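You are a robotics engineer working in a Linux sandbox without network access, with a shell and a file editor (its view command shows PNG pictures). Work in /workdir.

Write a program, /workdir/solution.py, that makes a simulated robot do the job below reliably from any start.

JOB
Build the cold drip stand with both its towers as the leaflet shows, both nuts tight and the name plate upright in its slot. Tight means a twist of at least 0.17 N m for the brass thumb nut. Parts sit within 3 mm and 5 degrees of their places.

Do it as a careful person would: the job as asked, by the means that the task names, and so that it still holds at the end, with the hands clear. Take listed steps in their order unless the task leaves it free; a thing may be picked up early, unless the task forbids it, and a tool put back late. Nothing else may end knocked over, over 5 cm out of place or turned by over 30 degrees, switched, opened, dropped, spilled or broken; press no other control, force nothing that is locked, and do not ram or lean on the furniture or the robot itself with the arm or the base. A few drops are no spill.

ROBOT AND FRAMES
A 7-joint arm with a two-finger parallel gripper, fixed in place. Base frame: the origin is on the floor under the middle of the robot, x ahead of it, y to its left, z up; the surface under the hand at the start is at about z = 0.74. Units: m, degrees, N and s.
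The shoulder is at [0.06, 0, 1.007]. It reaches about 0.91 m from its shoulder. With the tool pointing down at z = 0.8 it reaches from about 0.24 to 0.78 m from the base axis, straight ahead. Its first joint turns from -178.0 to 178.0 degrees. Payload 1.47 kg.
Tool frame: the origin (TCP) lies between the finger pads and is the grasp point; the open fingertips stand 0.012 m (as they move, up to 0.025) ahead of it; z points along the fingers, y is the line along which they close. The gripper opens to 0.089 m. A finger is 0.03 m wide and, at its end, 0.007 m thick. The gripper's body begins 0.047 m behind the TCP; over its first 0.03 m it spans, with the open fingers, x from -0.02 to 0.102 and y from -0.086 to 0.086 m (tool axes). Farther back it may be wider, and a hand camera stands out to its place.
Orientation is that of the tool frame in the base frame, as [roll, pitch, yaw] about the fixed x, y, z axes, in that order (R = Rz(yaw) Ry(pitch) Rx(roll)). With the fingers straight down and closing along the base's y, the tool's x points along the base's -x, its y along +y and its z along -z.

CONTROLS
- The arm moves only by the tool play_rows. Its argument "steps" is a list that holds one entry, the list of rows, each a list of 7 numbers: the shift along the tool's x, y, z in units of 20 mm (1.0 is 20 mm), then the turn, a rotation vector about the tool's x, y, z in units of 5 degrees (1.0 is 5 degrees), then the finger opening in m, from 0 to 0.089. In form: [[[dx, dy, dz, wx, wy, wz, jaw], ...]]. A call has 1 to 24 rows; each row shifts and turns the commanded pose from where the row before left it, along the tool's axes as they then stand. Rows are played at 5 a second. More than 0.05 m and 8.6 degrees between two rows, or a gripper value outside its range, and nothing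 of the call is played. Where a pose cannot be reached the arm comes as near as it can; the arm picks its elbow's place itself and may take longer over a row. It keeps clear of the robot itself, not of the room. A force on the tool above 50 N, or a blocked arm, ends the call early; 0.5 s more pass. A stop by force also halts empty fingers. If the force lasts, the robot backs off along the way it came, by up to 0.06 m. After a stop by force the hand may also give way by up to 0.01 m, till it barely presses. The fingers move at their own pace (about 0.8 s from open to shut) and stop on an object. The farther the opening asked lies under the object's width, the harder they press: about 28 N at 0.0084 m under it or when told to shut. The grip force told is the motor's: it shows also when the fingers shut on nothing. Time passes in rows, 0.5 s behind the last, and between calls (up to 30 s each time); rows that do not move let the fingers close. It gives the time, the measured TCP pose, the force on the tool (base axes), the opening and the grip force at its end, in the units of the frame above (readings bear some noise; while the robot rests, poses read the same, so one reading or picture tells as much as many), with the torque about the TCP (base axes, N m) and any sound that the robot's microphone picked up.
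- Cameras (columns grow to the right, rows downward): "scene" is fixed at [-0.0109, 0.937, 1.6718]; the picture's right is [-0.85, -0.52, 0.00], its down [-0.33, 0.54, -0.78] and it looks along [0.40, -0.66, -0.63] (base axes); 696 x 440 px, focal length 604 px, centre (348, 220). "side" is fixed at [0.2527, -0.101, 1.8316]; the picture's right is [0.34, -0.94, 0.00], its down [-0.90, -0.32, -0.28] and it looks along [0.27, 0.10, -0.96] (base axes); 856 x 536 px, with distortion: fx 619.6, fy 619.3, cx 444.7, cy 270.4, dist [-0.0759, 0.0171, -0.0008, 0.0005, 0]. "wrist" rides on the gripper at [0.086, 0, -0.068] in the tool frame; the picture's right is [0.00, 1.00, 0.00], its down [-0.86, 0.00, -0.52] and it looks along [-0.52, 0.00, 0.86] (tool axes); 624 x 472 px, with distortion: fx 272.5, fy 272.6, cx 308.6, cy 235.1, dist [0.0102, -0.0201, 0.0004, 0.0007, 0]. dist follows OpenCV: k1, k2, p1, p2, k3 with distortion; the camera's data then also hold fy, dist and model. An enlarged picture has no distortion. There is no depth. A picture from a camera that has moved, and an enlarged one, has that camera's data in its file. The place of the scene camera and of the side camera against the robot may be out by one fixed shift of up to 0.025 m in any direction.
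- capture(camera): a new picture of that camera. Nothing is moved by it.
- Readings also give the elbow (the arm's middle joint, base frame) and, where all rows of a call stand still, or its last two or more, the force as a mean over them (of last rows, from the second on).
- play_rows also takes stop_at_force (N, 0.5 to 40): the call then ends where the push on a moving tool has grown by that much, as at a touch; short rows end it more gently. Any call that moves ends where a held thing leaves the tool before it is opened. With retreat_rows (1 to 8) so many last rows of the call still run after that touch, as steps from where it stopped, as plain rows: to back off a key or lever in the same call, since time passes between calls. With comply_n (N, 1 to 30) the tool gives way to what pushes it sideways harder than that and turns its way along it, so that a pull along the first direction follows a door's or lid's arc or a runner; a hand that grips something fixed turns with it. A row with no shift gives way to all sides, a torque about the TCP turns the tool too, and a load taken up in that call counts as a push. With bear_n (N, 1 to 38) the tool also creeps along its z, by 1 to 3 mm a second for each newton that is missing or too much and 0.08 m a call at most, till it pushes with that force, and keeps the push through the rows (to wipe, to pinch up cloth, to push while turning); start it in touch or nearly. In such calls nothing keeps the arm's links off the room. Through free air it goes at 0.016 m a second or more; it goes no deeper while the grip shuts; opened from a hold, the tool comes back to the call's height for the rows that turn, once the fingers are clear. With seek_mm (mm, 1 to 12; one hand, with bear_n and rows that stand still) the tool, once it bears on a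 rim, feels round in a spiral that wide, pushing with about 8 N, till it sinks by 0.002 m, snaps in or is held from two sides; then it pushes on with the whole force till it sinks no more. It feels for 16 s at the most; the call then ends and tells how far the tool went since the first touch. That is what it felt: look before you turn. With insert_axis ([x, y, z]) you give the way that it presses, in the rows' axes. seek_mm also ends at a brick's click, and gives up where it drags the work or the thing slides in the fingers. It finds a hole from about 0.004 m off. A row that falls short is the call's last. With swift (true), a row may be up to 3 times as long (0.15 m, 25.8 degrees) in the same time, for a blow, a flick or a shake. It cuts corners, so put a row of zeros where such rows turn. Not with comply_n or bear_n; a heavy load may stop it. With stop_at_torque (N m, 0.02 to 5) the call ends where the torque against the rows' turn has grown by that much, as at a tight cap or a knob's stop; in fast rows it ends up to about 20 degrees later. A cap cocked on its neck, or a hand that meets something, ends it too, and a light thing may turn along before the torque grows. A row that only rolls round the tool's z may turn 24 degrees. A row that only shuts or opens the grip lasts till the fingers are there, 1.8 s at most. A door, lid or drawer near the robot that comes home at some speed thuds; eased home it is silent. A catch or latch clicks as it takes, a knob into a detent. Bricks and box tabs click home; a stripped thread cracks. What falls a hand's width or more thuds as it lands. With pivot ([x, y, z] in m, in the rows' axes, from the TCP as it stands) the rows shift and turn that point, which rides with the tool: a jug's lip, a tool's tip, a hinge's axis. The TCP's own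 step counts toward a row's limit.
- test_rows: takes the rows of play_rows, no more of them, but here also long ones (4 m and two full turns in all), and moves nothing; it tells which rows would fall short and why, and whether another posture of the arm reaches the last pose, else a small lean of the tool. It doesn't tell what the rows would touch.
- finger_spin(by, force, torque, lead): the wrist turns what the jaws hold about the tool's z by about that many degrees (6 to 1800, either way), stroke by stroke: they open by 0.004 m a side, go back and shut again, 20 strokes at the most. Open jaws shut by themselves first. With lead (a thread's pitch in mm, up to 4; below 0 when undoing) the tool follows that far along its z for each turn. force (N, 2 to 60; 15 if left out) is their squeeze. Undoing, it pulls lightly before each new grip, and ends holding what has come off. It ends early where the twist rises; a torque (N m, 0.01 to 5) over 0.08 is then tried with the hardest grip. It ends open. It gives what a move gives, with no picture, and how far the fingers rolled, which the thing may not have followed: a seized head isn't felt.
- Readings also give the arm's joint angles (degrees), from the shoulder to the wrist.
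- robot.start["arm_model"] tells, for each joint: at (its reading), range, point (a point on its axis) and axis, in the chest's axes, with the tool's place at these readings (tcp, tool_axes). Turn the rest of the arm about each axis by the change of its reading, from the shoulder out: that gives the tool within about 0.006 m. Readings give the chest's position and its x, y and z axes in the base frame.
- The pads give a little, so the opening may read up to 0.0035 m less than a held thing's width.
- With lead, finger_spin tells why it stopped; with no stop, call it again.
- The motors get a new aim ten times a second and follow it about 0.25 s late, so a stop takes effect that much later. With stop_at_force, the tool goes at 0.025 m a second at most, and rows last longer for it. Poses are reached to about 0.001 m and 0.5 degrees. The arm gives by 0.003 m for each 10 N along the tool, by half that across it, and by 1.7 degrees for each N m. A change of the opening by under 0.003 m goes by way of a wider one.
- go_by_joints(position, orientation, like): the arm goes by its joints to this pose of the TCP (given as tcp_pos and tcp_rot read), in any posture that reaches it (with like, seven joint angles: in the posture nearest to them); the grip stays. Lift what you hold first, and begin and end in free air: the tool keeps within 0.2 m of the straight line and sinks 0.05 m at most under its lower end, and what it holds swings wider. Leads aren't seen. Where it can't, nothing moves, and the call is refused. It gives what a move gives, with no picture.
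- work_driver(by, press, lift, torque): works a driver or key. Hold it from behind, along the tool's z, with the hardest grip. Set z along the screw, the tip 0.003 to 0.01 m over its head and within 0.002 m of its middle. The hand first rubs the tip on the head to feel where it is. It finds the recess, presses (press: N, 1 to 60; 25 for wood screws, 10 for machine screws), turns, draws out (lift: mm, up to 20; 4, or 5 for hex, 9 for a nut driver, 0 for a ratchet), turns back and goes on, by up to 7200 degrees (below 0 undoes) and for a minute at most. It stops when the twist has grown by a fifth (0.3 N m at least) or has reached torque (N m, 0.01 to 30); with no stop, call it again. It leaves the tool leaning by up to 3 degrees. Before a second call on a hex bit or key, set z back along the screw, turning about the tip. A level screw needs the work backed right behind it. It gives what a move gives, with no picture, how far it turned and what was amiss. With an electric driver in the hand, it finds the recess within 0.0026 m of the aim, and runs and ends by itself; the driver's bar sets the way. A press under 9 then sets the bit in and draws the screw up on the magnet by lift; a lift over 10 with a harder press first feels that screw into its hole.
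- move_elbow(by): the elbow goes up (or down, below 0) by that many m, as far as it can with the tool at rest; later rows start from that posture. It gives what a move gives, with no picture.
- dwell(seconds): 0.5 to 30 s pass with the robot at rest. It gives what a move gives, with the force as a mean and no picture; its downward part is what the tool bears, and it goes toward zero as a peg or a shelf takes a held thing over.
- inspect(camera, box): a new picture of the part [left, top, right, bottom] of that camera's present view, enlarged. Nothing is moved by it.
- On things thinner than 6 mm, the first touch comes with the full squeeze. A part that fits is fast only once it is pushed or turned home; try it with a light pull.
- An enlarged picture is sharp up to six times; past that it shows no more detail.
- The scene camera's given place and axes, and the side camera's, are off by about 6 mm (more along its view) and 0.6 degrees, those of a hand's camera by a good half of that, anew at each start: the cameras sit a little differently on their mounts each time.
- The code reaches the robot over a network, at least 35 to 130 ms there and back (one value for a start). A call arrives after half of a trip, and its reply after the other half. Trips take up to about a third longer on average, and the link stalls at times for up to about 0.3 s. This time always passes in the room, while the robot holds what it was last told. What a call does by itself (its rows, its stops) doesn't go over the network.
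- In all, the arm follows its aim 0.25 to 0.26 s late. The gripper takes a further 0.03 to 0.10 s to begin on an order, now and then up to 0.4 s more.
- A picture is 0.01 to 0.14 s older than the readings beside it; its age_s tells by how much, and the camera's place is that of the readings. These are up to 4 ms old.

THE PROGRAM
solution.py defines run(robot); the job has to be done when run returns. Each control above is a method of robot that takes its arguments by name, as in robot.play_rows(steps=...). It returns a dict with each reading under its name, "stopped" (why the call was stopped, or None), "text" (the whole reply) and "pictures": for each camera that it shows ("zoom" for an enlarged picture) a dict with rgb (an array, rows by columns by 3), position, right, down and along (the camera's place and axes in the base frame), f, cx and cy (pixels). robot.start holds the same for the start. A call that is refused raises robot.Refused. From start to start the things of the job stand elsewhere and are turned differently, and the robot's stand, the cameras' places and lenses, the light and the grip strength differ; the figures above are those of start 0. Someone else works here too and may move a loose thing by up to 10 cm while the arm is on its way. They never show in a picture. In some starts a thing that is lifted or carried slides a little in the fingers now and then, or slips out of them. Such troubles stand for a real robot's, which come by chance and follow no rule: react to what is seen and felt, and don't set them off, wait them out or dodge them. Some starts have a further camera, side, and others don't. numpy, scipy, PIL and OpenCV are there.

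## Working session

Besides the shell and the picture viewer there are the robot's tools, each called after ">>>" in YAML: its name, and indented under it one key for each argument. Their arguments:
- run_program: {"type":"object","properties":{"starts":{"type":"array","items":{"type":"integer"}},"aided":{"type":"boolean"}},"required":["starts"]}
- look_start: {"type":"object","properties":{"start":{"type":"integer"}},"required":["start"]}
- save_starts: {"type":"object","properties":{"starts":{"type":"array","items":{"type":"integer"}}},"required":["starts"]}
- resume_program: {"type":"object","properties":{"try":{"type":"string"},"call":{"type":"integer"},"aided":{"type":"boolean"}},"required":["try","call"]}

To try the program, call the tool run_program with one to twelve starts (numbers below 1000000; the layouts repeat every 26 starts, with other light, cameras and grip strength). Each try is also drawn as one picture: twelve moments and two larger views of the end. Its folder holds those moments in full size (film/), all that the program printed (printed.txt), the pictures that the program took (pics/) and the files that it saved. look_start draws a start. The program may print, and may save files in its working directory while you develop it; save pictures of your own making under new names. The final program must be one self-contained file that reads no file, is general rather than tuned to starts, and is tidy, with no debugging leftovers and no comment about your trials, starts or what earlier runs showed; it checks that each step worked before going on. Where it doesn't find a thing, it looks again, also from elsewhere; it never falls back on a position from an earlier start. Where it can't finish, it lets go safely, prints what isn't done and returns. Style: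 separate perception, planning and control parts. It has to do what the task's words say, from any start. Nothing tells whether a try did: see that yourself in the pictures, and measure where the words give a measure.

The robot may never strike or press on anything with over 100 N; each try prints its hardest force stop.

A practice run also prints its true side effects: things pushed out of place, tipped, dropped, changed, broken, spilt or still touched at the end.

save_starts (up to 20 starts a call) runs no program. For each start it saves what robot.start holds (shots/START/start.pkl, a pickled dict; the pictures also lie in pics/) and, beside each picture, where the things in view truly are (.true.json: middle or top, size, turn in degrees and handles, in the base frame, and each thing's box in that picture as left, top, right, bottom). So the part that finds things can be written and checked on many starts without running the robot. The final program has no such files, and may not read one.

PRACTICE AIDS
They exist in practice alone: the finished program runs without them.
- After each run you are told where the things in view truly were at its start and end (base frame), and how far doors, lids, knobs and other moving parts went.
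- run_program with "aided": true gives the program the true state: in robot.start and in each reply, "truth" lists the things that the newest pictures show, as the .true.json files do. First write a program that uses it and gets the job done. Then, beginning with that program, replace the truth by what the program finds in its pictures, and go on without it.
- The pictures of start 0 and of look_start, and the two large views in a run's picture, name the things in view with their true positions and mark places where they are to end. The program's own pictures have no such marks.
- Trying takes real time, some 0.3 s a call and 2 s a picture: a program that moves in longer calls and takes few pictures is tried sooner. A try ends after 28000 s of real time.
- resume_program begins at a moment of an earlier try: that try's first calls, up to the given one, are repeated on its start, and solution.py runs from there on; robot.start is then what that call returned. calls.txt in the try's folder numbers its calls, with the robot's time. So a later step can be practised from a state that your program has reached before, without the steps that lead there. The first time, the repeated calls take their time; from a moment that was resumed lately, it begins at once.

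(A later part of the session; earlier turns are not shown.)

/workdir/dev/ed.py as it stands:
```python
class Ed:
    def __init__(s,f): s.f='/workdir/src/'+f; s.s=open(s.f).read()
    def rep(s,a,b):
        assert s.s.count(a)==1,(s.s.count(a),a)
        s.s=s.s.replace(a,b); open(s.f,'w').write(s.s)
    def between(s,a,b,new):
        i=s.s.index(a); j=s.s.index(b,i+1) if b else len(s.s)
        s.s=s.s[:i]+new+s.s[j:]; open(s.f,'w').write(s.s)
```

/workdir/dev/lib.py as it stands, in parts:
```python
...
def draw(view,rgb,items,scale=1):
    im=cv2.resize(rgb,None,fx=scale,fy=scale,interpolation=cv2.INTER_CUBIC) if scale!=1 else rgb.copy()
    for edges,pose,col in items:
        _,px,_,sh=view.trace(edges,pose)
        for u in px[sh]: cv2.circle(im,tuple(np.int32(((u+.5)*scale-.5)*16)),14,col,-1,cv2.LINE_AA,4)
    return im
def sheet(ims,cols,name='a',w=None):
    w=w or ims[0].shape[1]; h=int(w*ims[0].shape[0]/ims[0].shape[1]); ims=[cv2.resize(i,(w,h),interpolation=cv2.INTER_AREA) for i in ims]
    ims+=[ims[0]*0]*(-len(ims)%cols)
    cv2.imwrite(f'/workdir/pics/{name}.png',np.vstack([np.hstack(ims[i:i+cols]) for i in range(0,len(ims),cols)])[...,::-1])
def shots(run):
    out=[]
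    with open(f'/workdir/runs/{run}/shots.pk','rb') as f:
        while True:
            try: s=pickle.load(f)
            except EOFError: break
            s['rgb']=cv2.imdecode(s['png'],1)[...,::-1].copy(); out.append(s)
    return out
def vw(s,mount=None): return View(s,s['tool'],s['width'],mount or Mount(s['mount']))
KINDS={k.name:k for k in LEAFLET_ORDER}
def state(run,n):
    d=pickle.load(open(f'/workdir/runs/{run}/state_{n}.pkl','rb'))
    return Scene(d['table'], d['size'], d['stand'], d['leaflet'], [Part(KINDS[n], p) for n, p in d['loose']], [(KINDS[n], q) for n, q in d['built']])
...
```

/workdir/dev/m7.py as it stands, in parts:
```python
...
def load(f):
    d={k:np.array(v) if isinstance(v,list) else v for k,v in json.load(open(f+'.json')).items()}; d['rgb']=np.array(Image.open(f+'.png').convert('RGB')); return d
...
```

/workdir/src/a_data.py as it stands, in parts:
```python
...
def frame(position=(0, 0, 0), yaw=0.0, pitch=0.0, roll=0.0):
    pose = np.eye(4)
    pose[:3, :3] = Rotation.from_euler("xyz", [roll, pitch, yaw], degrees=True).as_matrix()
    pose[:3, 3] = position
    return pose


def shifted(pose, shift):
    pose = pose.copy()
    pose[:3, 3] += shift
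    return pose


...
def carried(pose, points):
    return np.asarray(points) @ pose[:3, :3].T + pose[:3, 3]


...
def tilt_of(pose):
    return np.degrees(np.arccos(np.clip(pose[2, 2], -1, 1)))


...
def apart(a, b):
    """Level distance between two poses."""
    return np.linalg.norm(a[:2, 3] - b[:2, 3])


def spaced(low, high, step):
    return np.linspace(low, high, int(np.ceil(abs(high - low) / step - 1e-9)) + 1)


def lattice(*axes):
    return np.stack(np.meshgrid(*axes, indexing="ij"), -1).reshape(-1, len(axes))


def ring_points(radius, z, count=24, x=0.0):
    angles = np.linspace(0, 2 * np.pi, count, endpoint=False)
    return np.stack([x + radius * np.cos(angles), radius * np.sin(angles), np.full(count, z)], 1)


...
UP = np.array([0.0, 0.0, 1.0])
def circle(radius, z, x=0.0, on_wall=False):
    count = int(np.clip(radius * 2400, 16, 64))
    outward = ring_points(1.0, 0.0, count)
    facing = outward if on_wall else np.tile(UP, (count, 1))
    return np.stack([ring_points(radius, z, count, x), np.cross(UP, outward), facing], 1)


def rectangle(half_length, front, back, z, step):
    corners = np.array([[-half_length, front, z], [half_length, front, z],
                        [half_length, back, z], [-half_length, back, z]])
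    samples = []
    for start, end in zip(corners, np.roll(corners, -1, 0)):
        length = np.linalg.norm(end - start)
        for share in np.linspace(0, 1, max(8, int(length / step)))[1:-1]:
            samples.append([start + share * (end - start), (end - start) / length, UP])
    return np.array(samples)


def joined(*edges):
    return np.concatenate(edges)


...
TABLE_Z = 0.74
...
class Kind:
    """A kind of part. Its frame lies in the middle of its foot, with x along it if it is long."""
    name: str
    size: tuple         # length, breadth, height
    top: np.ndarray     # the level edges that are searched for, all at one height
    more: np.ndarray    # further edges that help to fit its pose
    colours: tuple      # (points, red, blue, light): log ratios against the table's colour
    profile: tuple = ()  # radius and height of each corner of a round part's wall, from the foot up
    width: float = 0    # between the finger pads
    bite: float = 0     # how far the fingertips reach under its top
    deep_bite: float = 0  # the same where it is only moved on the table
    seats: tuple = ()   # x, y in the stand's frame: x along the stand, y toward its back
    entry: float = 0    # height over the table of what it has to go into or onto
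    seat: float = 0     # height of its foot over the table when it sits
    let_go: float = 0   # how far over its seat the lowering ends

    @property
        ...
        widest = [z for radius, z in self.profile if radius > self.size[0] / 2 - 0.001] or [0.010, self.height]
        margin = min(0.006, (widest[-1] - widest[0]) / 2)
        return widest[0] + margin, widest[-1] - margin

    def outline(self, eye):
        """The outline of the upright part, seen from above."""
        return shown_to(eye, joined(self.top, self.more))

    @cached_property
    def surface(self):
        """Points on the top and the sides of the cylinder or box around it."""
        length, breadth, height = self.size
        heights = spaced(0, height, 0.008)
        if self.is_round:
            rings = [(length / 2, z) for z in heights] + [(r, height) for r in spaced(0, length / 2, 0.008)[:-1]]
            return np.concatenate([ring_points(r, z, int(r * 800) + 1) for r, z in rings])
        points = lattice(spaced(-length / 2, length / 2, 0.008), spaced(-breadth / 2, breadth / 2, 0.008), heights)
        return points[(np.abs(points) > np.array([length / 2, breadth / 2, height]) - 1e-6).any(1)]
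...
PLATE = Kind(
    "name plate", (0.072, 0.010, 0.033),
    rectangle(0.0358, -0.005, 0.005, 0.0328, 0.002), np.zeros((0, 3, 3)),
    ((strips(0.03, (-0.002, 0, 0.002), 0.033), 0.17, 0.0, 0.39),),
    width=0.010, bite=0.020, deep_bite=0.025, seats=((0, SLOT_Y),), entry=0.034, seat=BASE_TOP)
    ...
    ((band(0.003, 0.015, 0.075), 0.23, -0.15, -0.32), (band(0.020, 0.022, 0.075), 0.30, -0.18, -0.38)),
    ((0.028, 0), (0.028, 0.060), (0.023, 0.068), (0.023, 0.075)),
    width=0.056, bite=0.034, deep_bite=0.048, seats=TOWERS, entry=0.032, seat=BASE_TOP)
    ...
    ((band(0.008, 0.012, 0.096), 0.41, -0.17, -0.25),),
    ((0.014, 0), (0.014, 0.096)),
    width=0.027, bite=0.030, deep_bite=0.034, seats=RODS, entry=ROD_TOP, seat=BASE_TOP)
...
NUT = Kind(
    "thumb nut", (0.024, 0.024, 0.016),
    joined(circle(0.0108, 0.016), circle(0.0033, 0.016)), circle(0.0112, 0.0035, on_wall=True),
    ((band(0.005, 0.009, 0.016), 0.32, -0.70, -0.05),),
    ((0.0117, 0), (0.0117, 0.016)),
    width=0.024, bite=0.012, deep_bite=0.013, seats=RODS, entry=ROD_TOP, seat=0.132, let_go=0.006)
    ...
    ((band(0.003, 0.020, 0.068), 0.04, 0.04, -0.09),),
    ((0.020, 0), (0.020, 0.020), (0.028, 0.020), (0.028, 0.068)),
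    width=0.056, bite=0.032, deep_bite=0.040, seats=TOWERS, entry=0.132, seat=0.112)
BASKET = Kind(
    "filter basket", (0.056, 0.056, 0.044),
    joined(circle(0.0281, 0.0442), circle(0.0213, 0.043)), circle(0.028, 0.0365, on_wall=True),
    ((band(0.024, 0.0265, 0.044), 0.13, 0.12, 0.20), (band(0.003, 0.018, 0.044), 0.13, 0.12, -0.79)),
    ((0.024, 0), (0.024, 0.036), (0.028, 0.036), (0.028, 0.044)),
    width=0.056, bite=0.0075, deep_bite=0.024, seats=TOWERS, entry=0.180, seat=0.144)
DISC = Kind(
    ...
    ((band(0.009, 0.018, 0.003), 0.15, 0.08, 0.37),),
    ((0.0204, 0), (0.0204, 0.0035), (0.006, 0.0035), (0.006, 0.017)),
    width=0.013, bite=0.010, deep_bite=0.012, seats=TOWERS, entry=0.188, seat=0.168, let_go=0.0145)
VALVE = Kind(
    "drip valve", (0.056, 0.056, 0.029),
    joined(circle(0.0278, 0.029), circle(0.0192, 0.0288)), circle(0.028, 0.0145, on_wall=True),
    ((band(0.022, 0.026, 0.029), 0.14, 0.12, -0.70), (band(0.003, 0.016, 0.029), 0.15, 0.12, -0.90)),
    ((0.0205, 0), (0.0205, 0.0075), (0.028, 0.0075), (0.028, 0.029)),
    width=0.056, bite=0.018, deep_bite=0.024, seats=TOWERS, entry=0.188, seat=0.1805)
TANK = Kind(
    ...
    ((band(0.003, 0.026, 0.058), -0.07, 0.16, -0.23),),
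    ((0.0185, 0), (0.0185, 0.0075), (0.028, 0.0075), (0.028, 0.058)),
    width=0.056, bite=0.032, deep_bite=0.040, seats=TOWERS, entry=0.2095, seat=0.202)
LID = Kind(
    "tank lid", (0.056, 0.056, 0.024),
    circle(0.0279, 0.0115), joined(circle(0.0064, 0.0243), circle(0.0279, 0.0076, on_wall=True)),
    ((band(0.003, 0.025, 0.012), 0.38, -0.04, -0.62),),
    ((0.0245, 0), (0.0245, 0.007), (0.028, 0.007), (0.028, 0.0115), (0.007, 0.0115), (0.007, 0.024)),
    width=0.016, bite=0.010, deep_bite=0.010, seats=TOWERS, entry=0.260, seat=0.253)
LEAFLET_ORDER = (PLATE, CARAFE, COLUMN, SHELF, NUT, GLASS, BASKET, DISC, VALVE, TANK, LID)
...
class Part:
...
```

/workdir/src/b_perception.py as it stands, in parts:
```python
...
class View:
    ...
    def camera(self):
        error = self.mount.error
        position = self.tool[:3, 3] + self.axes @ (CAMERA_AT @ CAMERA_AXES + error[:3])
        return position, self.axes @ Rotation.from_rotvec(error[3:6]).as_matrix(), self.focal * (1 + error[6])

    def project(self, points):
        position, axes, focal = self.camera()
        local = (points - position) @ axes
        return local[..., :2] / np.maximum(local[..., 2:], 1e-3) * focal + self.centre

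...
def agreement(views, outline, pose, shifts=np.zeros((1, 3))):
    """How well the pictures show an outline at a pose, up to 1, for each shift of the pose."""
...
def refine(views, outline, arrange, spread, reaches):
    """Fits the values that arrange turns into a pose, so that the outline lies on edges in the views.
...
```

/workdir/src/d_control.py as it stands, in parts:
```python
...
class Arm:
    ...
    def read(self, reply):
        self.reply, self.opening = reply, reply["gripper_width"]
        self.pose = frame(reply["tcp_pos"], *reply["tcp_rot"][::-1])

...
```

View /workdir/pics/a.png

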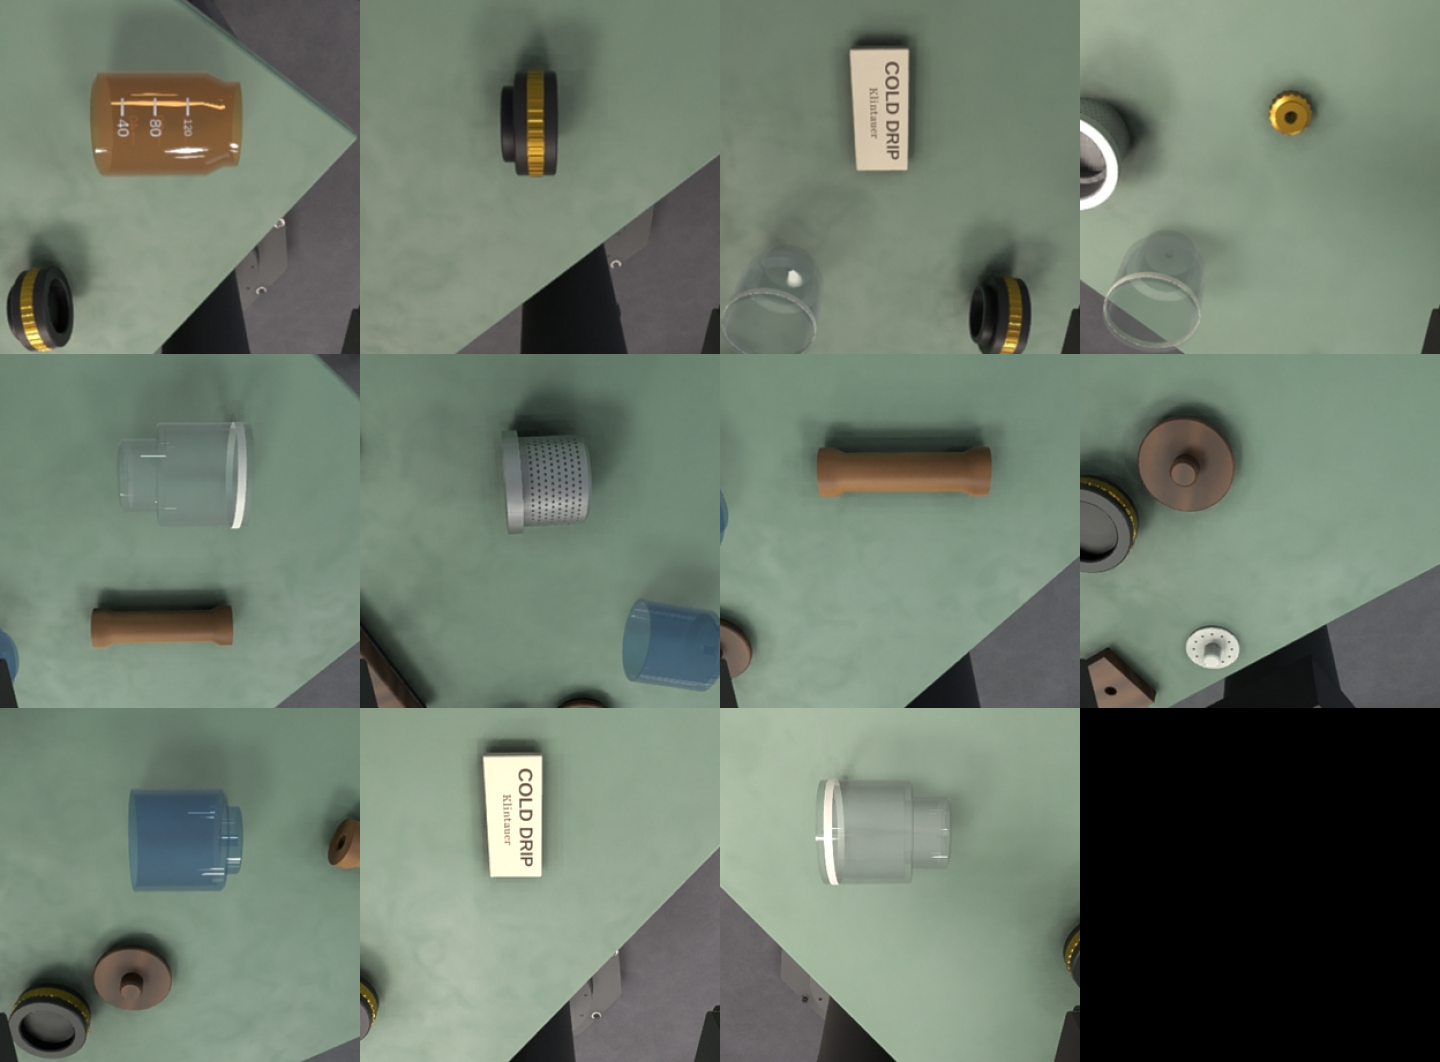

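```bash
cd /workdir && cat > /tmp/e2.py <<'EOF'
exec(open('/workdir/dev/ed.py').read())
e=Ed('a_data.py')
e.between("def rectangle(half_length","def joined(",'''def segment(start, end, step):
    length = np.linalg.norm(end - start)
    shares = np.linspace(0, 1, max(4, int(length / step)))[1:-1]
    return np.array([[start + share * (end - start), (end - start) / length, UP] for share in shares])


def rectangle(half_length, front, back, z, step):
    ends = np.array([[-half_length, front, z], [half_length, front, z], [half_length, back, z], [-half_length, back, z]])
    return joined(*[segment(start, end, min(step, np.linalg.norm(end - start) / 8))
                    for start, end in zip(ends, np.roll(ends, -1, 0))])


''')
e.rep('''> 0.01]

''','''> 0.01]


def silhouettes(profile, eye):
    """The lines along which an eye sees the wall of a round part end."""
    bearing, distance, edges = np.arctan2(eye[1], eye[0]), np.hypot(*eye[:2]), []
    for (r0, z0), (r1, z1) in zip(profile, profile[1:]):
        radius = r0 + (r1 - r0) * (eye[2] - z0) / (z1 - z0 + 1e-9)
        if z1 - z0 > 0.003 and abs(radius) < distance:
            for angle in bearing + np.array([-1, 1]) * np.arccos(radius / distance):
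                outward = np.array([np.cos(angle), np.sin(angle), 0])
                edges.append(segment(r0 * outward + z0 * UP, r1 * outward + z1 * UP, 0.002))
    return edges

''')
e.rep('''    @cached_property
    def surface(self):''','''    def contour(self, eye):
        """The outline of the part, seen from any side."""
        edge = joined(self.creases, *silhouettes(self.profile, eye))
        rays = eye - edge[:, 0]
        rays /= np.linalg.norm(rays, axis=1, keepdims=True)
        x, y, z = (edge[:, 0] + np.geomspace(0.001, 0.08, 16)[:, None, None] * rays).T
        if self.is_round:
            depth = np.interp(z, *np.transpose(self.profile)[::-1]) - np.hypot(x, y)
        else:
            depth = np.minimum(self.size[0] / 2 - np.abs(x), self.size[1] / 2 - np.abs(y))
        return edge[(np.minimum(depth, np.minimum(z, self.height - z)) < 0.0003).all(1)]

    @cached_property
    def creases(self):
        if self.is_round:
            return joined(*[circle(radius, z) for radius, z in self.rims])
        x, y = self.size[0] / 2, self.size[1] / 2
        feet = lattice((-x, x), (-y, y), [0])
        return joined(self.top, rectangle(x, -y, y, 0, 0.004), *[segment(p, p + self.height * UP, 0.002) for p in feet])

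    @cached_property
    def surface(self):''')
e.rep('''    width: float = 0    # between''','''    rims: tuple = ()    # radius and height of each circle that shows on it from some side
    width: float = 0    # between''')
e.rep("((0.028, 0), (0.028, 0.060), (0.023, 0.068), (0.023, 0.075)),","((0.028, 0), (0.028, 0.060), (0.023, 0.068), (0.023, 0.075)), ((0.028, 0), (0.023, 0.075), (0.0206, 0.075)),")
e.rep("((0.014, 0), (0.014, 0.096)),","((0.014, 0), (0.014, 0.008), (0.012, 0.014), (0.012, 0.082), (0.014, 0.088), (0.014, 0.096)),\n    ((0.0046, 0), (0.014, 0), (0.014, 0.096), (0.0046, 0.096)),")
e.rep("((0.0117, 0), (0.0117, 0.016)),","((0.008, 0), (0.008, 0.0035), (0.0117, 0.0035), (0.0117, 0.016)),\n    ((0.0033, 0), (0.008, 0), (0.0112, 0.0035), (0.0108, 0.016), (0.0033, 0.016)),")
e.rep("((0.020, 0), (0.020, 0.020), (0.028, 0.020), (0.028, 0.068)),","((0.020, 0), (0.020, 0.020), (0.028, 0.020), (0.028, 0.068)),\n    ((0.020, 0), (0.028, 0.020), (0.0283, 0.060), (0.0283, 0.0643), (0.028, 0.068)),")
e.rep("((0.024, 0), (0.024, 0.036), (0.028, 0.036), (0.028, 0.044)),","((0.024, 0), (0.024, 0.036), (0.028, 0.036), (0.028, 0.044)),\n    ((0.024, 0), (0.028, 0.036), (0.028, 0.044), (0.0213, 0.044)),")
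e.rep("((0.0204, 0), (0.0204, 0.0035), (0.006, 0.0035), (0.006, 0.017)),","((0.0204, 0), (0.0204, 0.0035), (0.006, 0.0035), (0.006, 0.017)),\n    ((0.0204, 0), (0.0204, 0.0035), (0.0056, 0.017)),")
e.rep("((0.0205, 0), (0.0205, 0.0075), (0.028, 0.0075), (0.028, 0.029)),","((0.0205, 0), (0.0205, 0.0075), (0.028, 0.0075), (0.028, 0.029)),\n    ((0.0205, 0), (0.028, 0.0075), (0.028, 0.0145), (0.028, 0.0225), (0.0278, 0.029), (0.0192, 0.029)),")
e.rep("((0.0185, 0), (0.0185, 0.0075), (0.028, 0.0075), (0.028, 0.058)),","((0.0185, 0), (0.0185, 0.0075), (0.028, 0.0075), (0.028, 0.058)),\n    ((0.0185, 0), (0.028, 0.0075), (0.028, 0.058), (0.025, 0.058)),")
e.rep("((0.0245, 0), (0.0245, 0.007), (0.028, 0.007), (0.028, 0.0115), (0.007, 0.0115), (0.007, 0.024)),","((0.0245, 0), (0.0245, 0.007), (0.028, 0.007), (0.028, 0.0115), (0.007, 0.0115), (0.007, 0.024)),\n    ((0.0245, 0), (0.028, 0.007), (0.028, 0.0115), (0.0064, 0.024)),")
EOF
python3 /tmp/e2.py && cat > dev/fall.py <<'EOF'
def blurred(view):
    view = copy(view); view.edges = cv2.GaussianBlur(view.edges, (0, 0), 3.0); return view

def attitudes(kind):
    if kind.is_round:
        return [frame(yaw=yaw, pitch=tilt) for tilt in range(0, 181, 15)
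                for yaw in np.linspace(0, 360, int(24 * np.sin(np.radians(tilt))) + 1, endpoint=False)]
    return [frame(yaw=yaw, roll=roll) for yaw in range(0, 180, 10) for roll in range(0, 180, 30)]

def refine_freely(views, kind, pose, spread, reaches):
    middle = frame((0, 0, kind.height / 2))
    return refine(views, kind.contour,
                  lambda v: shifted(pose @ middle @ frame((0, 0, 0), v[5] * (not kind.is_round), *v[3:5]) @ np.linalg.inv(middle), v[:3]),
                  spread, reaches)

def search_pose(views, kind, site, floor=TABLE_Z, top=8):
    soft = [blurred(view) for view in views]
    steps = spaced(-0.021, 0.021, 0.003)
    shifts = lattice(steps, steps, spaced(0, 0.024, 0.004))
    rough = []
    for turn in attitudes(kind):
        part = Part(kind, turn)
        pose = shifted(turn, np.r_[site[:2] - part.middle[:2], floor - part.bottom])
        scores = agreement(soft, lambda eye: kind.contour(eye)[::2], pose, shifts)
        rough.append((scores.max(), shifted(pose, shifts[scores.argmax()])))
    rough.sort(key=lambda item: -item[0])
    fits = [refine_freely(views, kind, pose, (0.004, 0.004, 0.004, 8, 8, 8), (0.005, 0.004, 0.003, 0.002, 0.001)) for _, pose in rough[:top]]
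    return sorted([(agreement(views, kind.contour, pose)[0], pose, r[0]) for pose, r in zip(fits, rough)], key=lambda item: -item[0])
def _bottom(self):
    k = self.kind
    pts = np.concatenate([ring_points(r, z, 36) for r, z in k.profile]) if k.is_round else k.surface
    return carried(self.pose, pts)[:, 2].min()
Part.bottom = property(_bottom)
EOF
cat > dev/p17.py <<'EOF'
exec(open('/workdir/dev/lib.py').read()); exec(open('/workdir/dev/fall.py').read())
import re
CASES=[]
for run in ['020_start9','020_start11','020_start8']:
    S=shots(run); txt=open(f'/workdir/runs/{run}/printed.txt').read().split('CLOSE')[1:]
    for blk in txt:
        n=[int(x) for x in re.findall(r'shot (\d+)',blk)]; CASES.append((run,KINDS[blk.split('\n')[0].strip()],[S[i] for i in n]))
if __name__=='__main__' and len(sys.argv)>1:
  out=[]
  for run,k,ss in CASES:
    V=[vw(s) for s in ss]; site=ss[1]['tool'][:3,3].copy(); t0=time.time()
    if k is LID: site[:2]=(.385,-.172)
    r=search_pose(V,k,site); P=Part(k,r[0][1]); out.append(r[0][1])
    print(run,k.name,'%.0fs'%(time.time()-t0),(P.middle*1000).round(1),'bottom %.1f'%((P.bottom-.74)*1000),' '.join('%.2f/%.2f/%.0f'%(a,c,tilt_of(b)) for a,b,c in r[:6]),flush=True)
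  pickle.dump(out,open('/workdir/dev/fallen.pkl','wb'))
EOF
python3 dev/p17.py go
```

```text
020_start9 carafe 19s [ -46.5 -593.2  766.8] bottom -1.7 0.80/0.47/89 0.52/0.37/87 0.51/0.32/88 0.49/0.33/109 0.41/0.28/100 0.40/0.26/110
020_start9 drip valve 16s [  63.2 -479.3  767.5] bottom 5.4 0.39/0.34/163 0.38/0.34/11 0.38/0.32/161 0.37/0.31/169 0.37/0.33/161 0.36/0.32/157
020_start9 name plate 10s [ 168.3 -603.4  745.7] bottom 0.4 0.89/0.47/90 0.89/0.64/90 0.78/0.56/113 0.78/0.43/113 0.78/0.42/113 0.74/0.48/85
020_start9 thumb nut 9s [682.    3.4 746.3] bottom -3.0 0.81/0.50/11 0.80/0.52/7 0.79/0.53/5 0.79/0.51/177 0.77/0.52/8 0.77/0.51/173
020_start11 brew glass 20s [ 422.1 -465.9  767. ] bottom -1.4 0.53/0.23/89 0.27/0.13/80 0.21/0.13/64 0.21/0.15/151 0.19/0.14/90 0.18/0.14/136
020_start11 filter basket 20s [ 603.1 -223.5  768. ] bottom -0.5 0.34/0.29/165 0.34/0.31/167 0.33/0.27/164 0.33/0.29/166 0.32/0.25/165 0.31/0.29/175
020_start11 column 12s [ 362.5 -365.9  752.1] bottom -2.0 0.83/0.55/90 0.83/0.57/90 0.61/0.50/103 0.61/0.49/92 0.60/0.49/77 0.56/0.48/105
020_start11 tank lid 10s [ 384.9 -171.8  751.6] bottom -0.8 0.88/0.53/1 0.87/0.61/1 0.87/0.55/2 0.87/0.52/2 0.87/0.52/3 0.68/0.51/172
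020_start11 water tank 16s [ 456.  -263.8  767.1] bottom -1.0 0.66/0.31/90 0.53/0.23/90 0.32/0.20/151 0.29/0.21/72 0.29/0.21/165 0.27/0.22/1
020_start8 name plate 6s [651.1 -92.1 745.7] bottom -0.2 0.88/0.63/91 0.88/0.42/92 0.88/0.48/91 0.77/0.53/113 0.76/0.46/83 0.68/0.51/66
020_start8 brew glass 22s [-40.9 601.6 767.9] bottom -0.5 0.62/0.28/89 0.48/0.19/94 0.23/0.17/15 0.23/0.17/28 0.22/0.19/168 0.22/0.19/164
```

```bash
cd /workdir && cat > dev/p18.py <<'EOF'
import sys; A=sys.argv[1:]; sys.argv=sys.argv[:1]
exec(open('/workdir/dev/p17.py').read())
poses=pickle.load(open('/workdir/dev/fallen.pkl','rb')); ims=[]
for i,((run,k,ss),pose) in enumerate(zip(CASES,poses)):
    if A and str(i) not in A: continue
    V=[vw(s) for s in ss]
    if k in (VALVE,BASKET):
        held=[p for p in state(run,'laid').loose if p.kind is k and p.has_fallen][0]
        pose=shifted(held.pose,(0,0,.74-held.bottom))
        pose=refine_freely(V,k,pose,(0.004,0.004,0.002,8,8,8),(0.004,0.003,0.002,0.001,.001))
        print(k.name,Part(k,pose).middle*1000,tilt_of(pose),agreement(V,k.contour,pose),agreement([blurred(v) for v in V],k.contour,pose))
    c=V[1].project(Part(k,pose).middle); h=80 if k.height>.05 or k is PLATE else 62 if k is not NUT else 32; sc=6
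    im=draw(V[1],ss[1]['rgb'],[(k.contour,pose,(255,0,0))],sc)
    x,y=((c)*sc).astype(int); ims.append(im[max(0,y-h*sc):y+h*sc,x-h*sc:x+h*sc])
sheet(ims,3,w=500)
EOF
python3 dev/p18.py 0 1 3 4 5 6 8 10 2
```

```text
drip valve [  66.62 -478.66  767.18] 89.52498117227498 [0.77] [0.38]
filter basket [ 597.92 -225.11  766.09] 83.78700816318005 [0.68] [0.32]
```

View /workdir/pics/a.png

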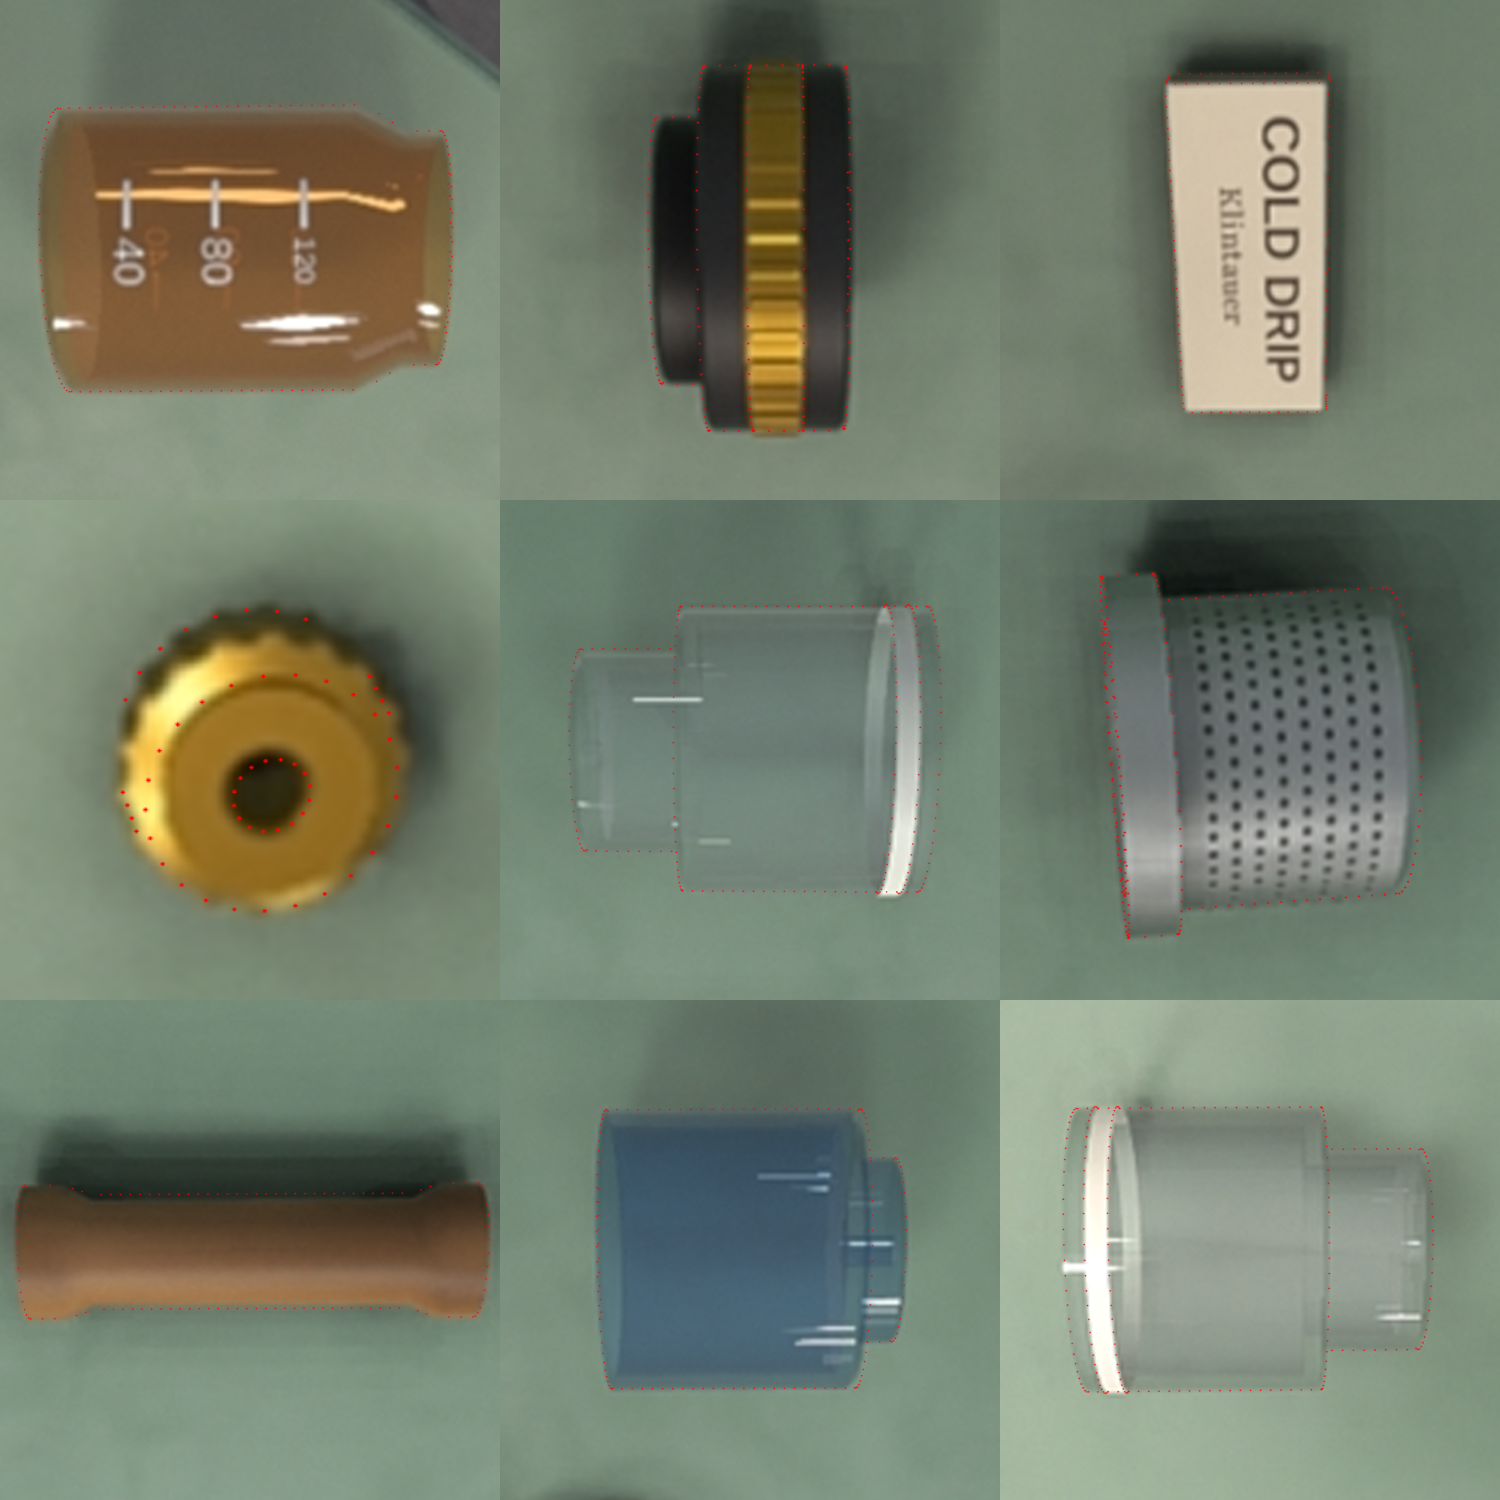

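```bash
cd /workdir && cat > /tmp/v.py <<'EOF'
exec(open('/workdir/dev/lib.py').read())
S=shots('020_start9'); ims=[]
def crop(s,p,h,sc=6):
    c=vw(s).project(np.array(p)); x,y=c.astype(int); return cv2.resize(s['rgb'][max(0,y-h):y+h,max(0,x-h):x+h],(360,360),interpolation=cv2.INTER_CUBIC)
i=[n for n,s in enumerate(S) if s['kind']=='thumb nut'][0]
nuts=[p for p in state('020_start9','up').loose if p.kind is NUT]
p=min(nuts,key=lambda p:apart(p.pose,S[i-1]['tool'])); ims.append(crop(S[i-1],p.middle,60))
ims.append(crop(S[i],Part(NUT,S[i]['tool']@S[i]['hold']).middle,70))
for n in (36,38): ims.append(crop(S[n],(.682,.0034,.748),32))
# plates at locate, either side
for run in ['017_start%d'%i for i in (5,8,9,10,11,12,14,15)]:
    T=shots(run); s=[t for t in T if t['kind']=='name plate'][0]; ims.append(crop(s,Part(PLATE,s['tool']@s['hold']).middle,170))
sheet(ims,4)
EOF
python3 /tmp/v.py
```

```text
(no output)
```

View /workdir/pics/a.png

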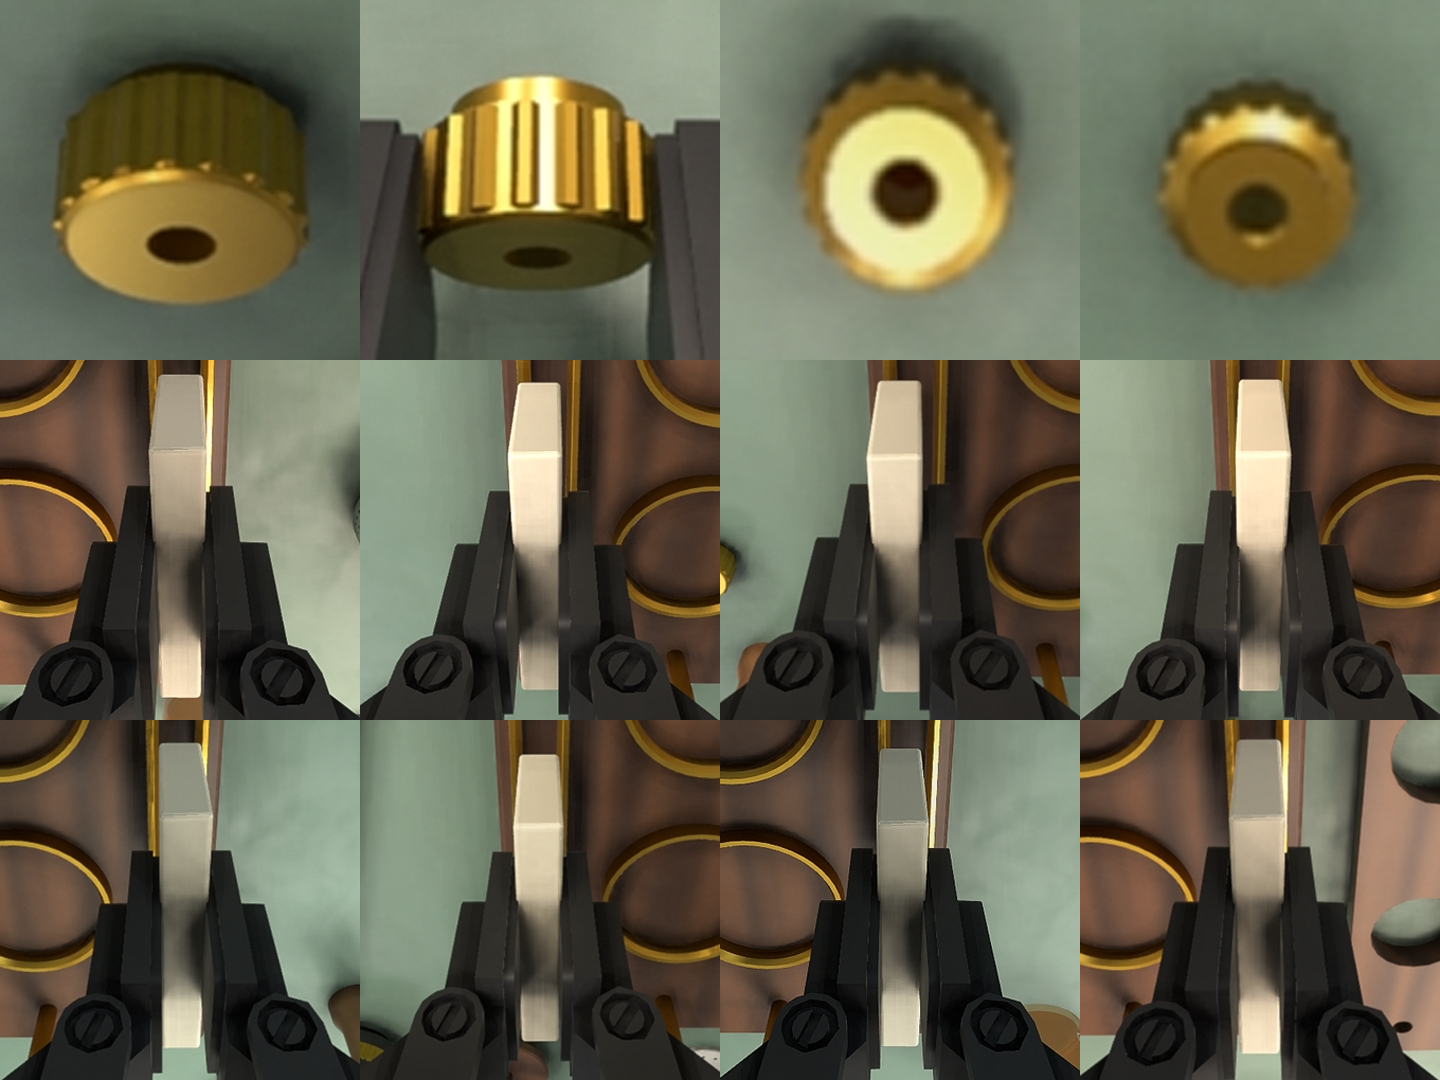

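```bash
cd /workdir && cat > /tmp/v.py <<'EOF'
exec(open('/workdir/dev/lib.py').read())
ims=[]
for run in ['020_start9','020_start11','020_start8']+['017_start%d'%i for i in (10,14,15)]:
    S=shots(run); sc=state(run,'up' if run[:3]=='020' else 0); p=[p for p in sc.loose if p.kind is PLATE][0]
    for side in (1,-1):
        best=None
        for s in S[:11]:
            v=vw(s); e=v.camera()[0]-p.middle; c=v.project(p.middle); f=side*(e@p.pose[:3,1])/np.linalg.norm(e)
            if 40<c[0]<584 and 40<c[1]<430 and (best is None or f>best[0]): best=(f,s,c)
        f,s,c=best; x,y=c.astype(int); ims.append(cv2.resize(s['rgb'][y-40:y+40,x-40:x+40],(240,240),interpolation=cv2.INTER_CUBIC)); print(run,side,round(f,2))
sheet(ims,6)
EOF
python3 /tmp/v.py
```

```text
020_start9 1 0.17
020_start9 -1 0.18
020_start11 1 0.48
020_start11 -1 0.1
020_start8 1 0.48
020_start8 -1 -0.09
017_start10 1 0.12
017_start10 -1 0.57
017_start14 1 0.16
017_start14 -1 0.44
017_start15 1 0.45
017_start15 -1 0.36
```

View /workdir/pics/a.png

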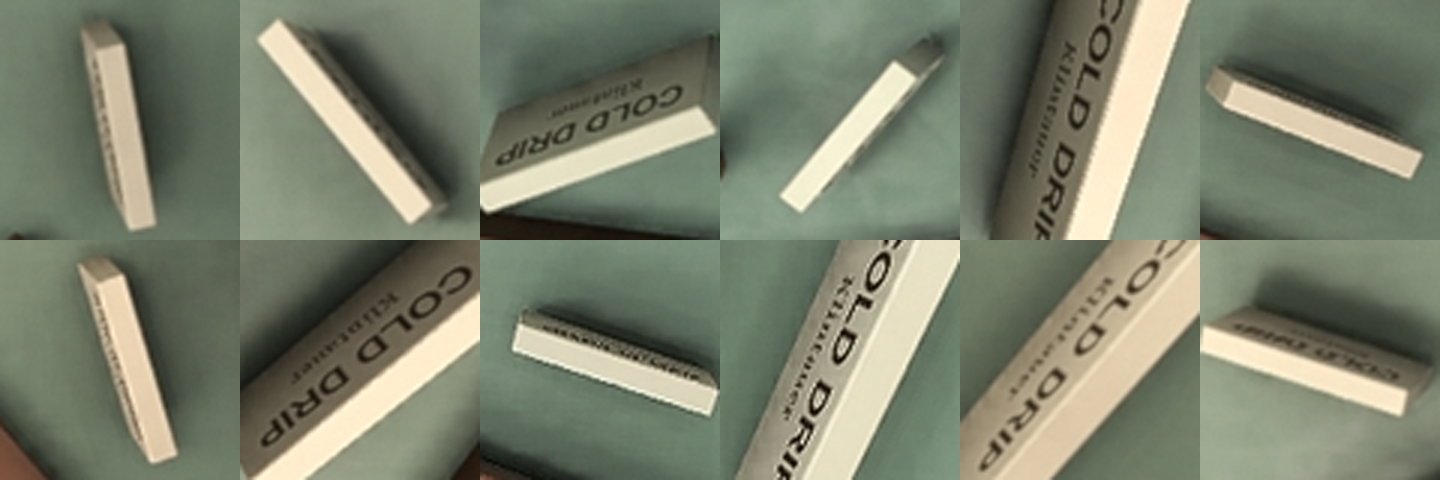

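```bash
cd /workdir && cat > /tmp/e3.py <<'EOF'
exec(open('/workdir/dev/ed.py').read())
e=Ed('a_data.py')
e.rep("((0.028, 0), (0.028, 0.060), (0.023, 0.068), (0.023, 0.075)), ((0.028, 0), (0.023, 0.075), (0.0206, 0.075)),","((0.028, 0), (0.028, 0.059), (0.023, 0.067), (0.023, 0.075)), ((0.0275, 0), (0.023, 0.075), (0.0206, 0.075)),")
e.rep("(0.014, 0.008), (0.012, 0.014), (0.012, 0.082), (0.014, 0.088)","(0.014, 0.008), (0.0115, 0.014), (0.0115, 0.082), (0.014, 0.088)")
e.rep("((0.008, 0), (0.008, 0.0035), (0.0117, 0.0035), (0.0117, 0.016)),\n    ((0.0033, 0), (0.008, 0), (0.0112, 0.0035), (0.0108, 0.016), (0.0033, 0.016)),","((0.0087, 0), (0.0087, 0.0035), (0.0117, 0.0035), (0.0117, 0.015), (0.0108, 0.016)),\n    ((0.0033, 0), (0.0087, 0), (0.0115, 0.004), (0.0108, 0.016), (0.0033, 0.016)),")
e.rep("((0.024, 0), (0.024, 0.036), (0.028, 0.036), (0.028, 0.044)),\n    ((0.024, 0),","((0.0225, 0), (0.024, 0.003), (0.024, 0.036), (0.028, 0.036), (0.028, 0.044)),\n    ((0.0225, 0),")
e.rep("(0.028, 0.0145), (0.028, 0.0225)","(0.028, 0.0142), (0.028, 0.0222)")
EOF
python3 /tmp/e3.py && python3 - <<'EOF'
s=open('/workdir/dev/fall.py').read()
s=s.replace("(0, 0), 3.0)","(0, 0), 2.0)").replace("for tilt in range(0, 181, 15)","for tilt in spaced(0, 180, 7.5)").replace("int(24 * np.sin","int(47 * np.sin")
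s=s.replace("for yaw in range(0, 180, 10) for roll in range(0, 180, 30)","for yaw in range(0, 180, 6) for roll in range(0, 180, 15)")
s=s.replace("steps = spaced(-0.021, 0.021, 0.003)","steps = spaced(-0.02, 0.02, 0.0025)").replace("spaced(0, 0.024, 0.004)","[0]").replace("(0.004, 0.004, 0.004, 8, 8, 8), (0.005, 0.004, 0.003, 0.002, 0.001)","(0.003, 0.003, 0.001, 5, 5, 5), (0.003, 0.002, 0.0015, 0.001)")
open('/workdir/dev/fall.py','w').write(s)
s=open('/workdir/dev/p17.py').read()
s=s.replace("    if k is LID","    if k is NUT: site[:2]=(.682,.0034)\n    if k is LID")
open('/workdir/dev/p17.py','w').write(s)
EOF
python3 dev/p17.py go
```

```text
020_start9 carafe 15s [ -46.4 -593.6  767.5] bottom -0.8 0.82/0.48/90 0.82/0.58/90 0.80/0.41/89 0.67/0.42/93 0.54/0.42/88 0.51/0.41/89
020_start9 drip valve 19s [  66.5 -478.7  767.3] bottom -0.7 0.79/0.49/90 0.77/0.35/87 0.58/0.37/90 0.40/0.36/168 0.39/0.35/157 0.38/0.36/167
020_start9 name plate 7s [ 168.3 -603.4  745.9] bottom 0.5 0.89/0.60/90 0.89/0.66/90 0.89/0.71/90 0.89/0.67/91 0.89/0.60/91 0.74/0.63/117
020_start9 thumb nut 10s [681.5   2.6 746.8] bottom -1.4 0.85/0.64/179 0.85/0.63/180 0.84/0.63/179 0.83/0.63/178 0.80/0.64/6 0.78/0.63/5
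020_start11 brew glass 19s [ 422.1 -465.8  767. ] bottom -1.3 0.53/0.29/89 0.53/0.21/88 0.53/0.20/88 0.33/0.21/97 0.27/0.18/90 0.26/0.17/77
020_start11 filter basket 15s [ 598.  -225.2  766.2] bottom -0.2 0.74/0.39/84 0.35/0.31/164 0.34/0.30/158 0.34/0.31/164 0.33/0.32/165 0.33/0.31/166
020_start11 column 18s [ 362.6 -366.   752.5] bottom -1.5 0.86/0.64/90 0.86/0.63/90 0.83/0.57/91 0.72/0.55/85 0.72/0.55/85 0.61/0.55/90
020_start11 tank lid 15s [ 385.2 -171.8  751.8] bottom -0.7 0.88/0.68/1 0.88/0.64/1 0.88/0.66/1 0.87/0.68/2 0.87/0.64/2 0.87/0.72/1
020_start11 water tank 15s [ 456.  -263.8  767.1] bottom -0.9 0.66/0.35/90 0.66/0.35/90 0.54/0.29/90 0.53/0.31/90 0.45/0.31/83 0.41/0.26/84
020_start8 name plate 10s [651.1 -92.  745.4] bottom -0.3 0.88/0.68/90 0.88/0.68/90 0.88/0.62/90 0.88/0.60/90 0.74/0.60/113 0.72/0.59/104
020_start8 brew glass 25s [-40.9 601.6 767.8] bottom -0.5 0.62/0.27/88 0.62/0.23/88 0.61/0.33/89 0.49/0.26/90 0.48/0.27/93 0.32/0.22/78
```

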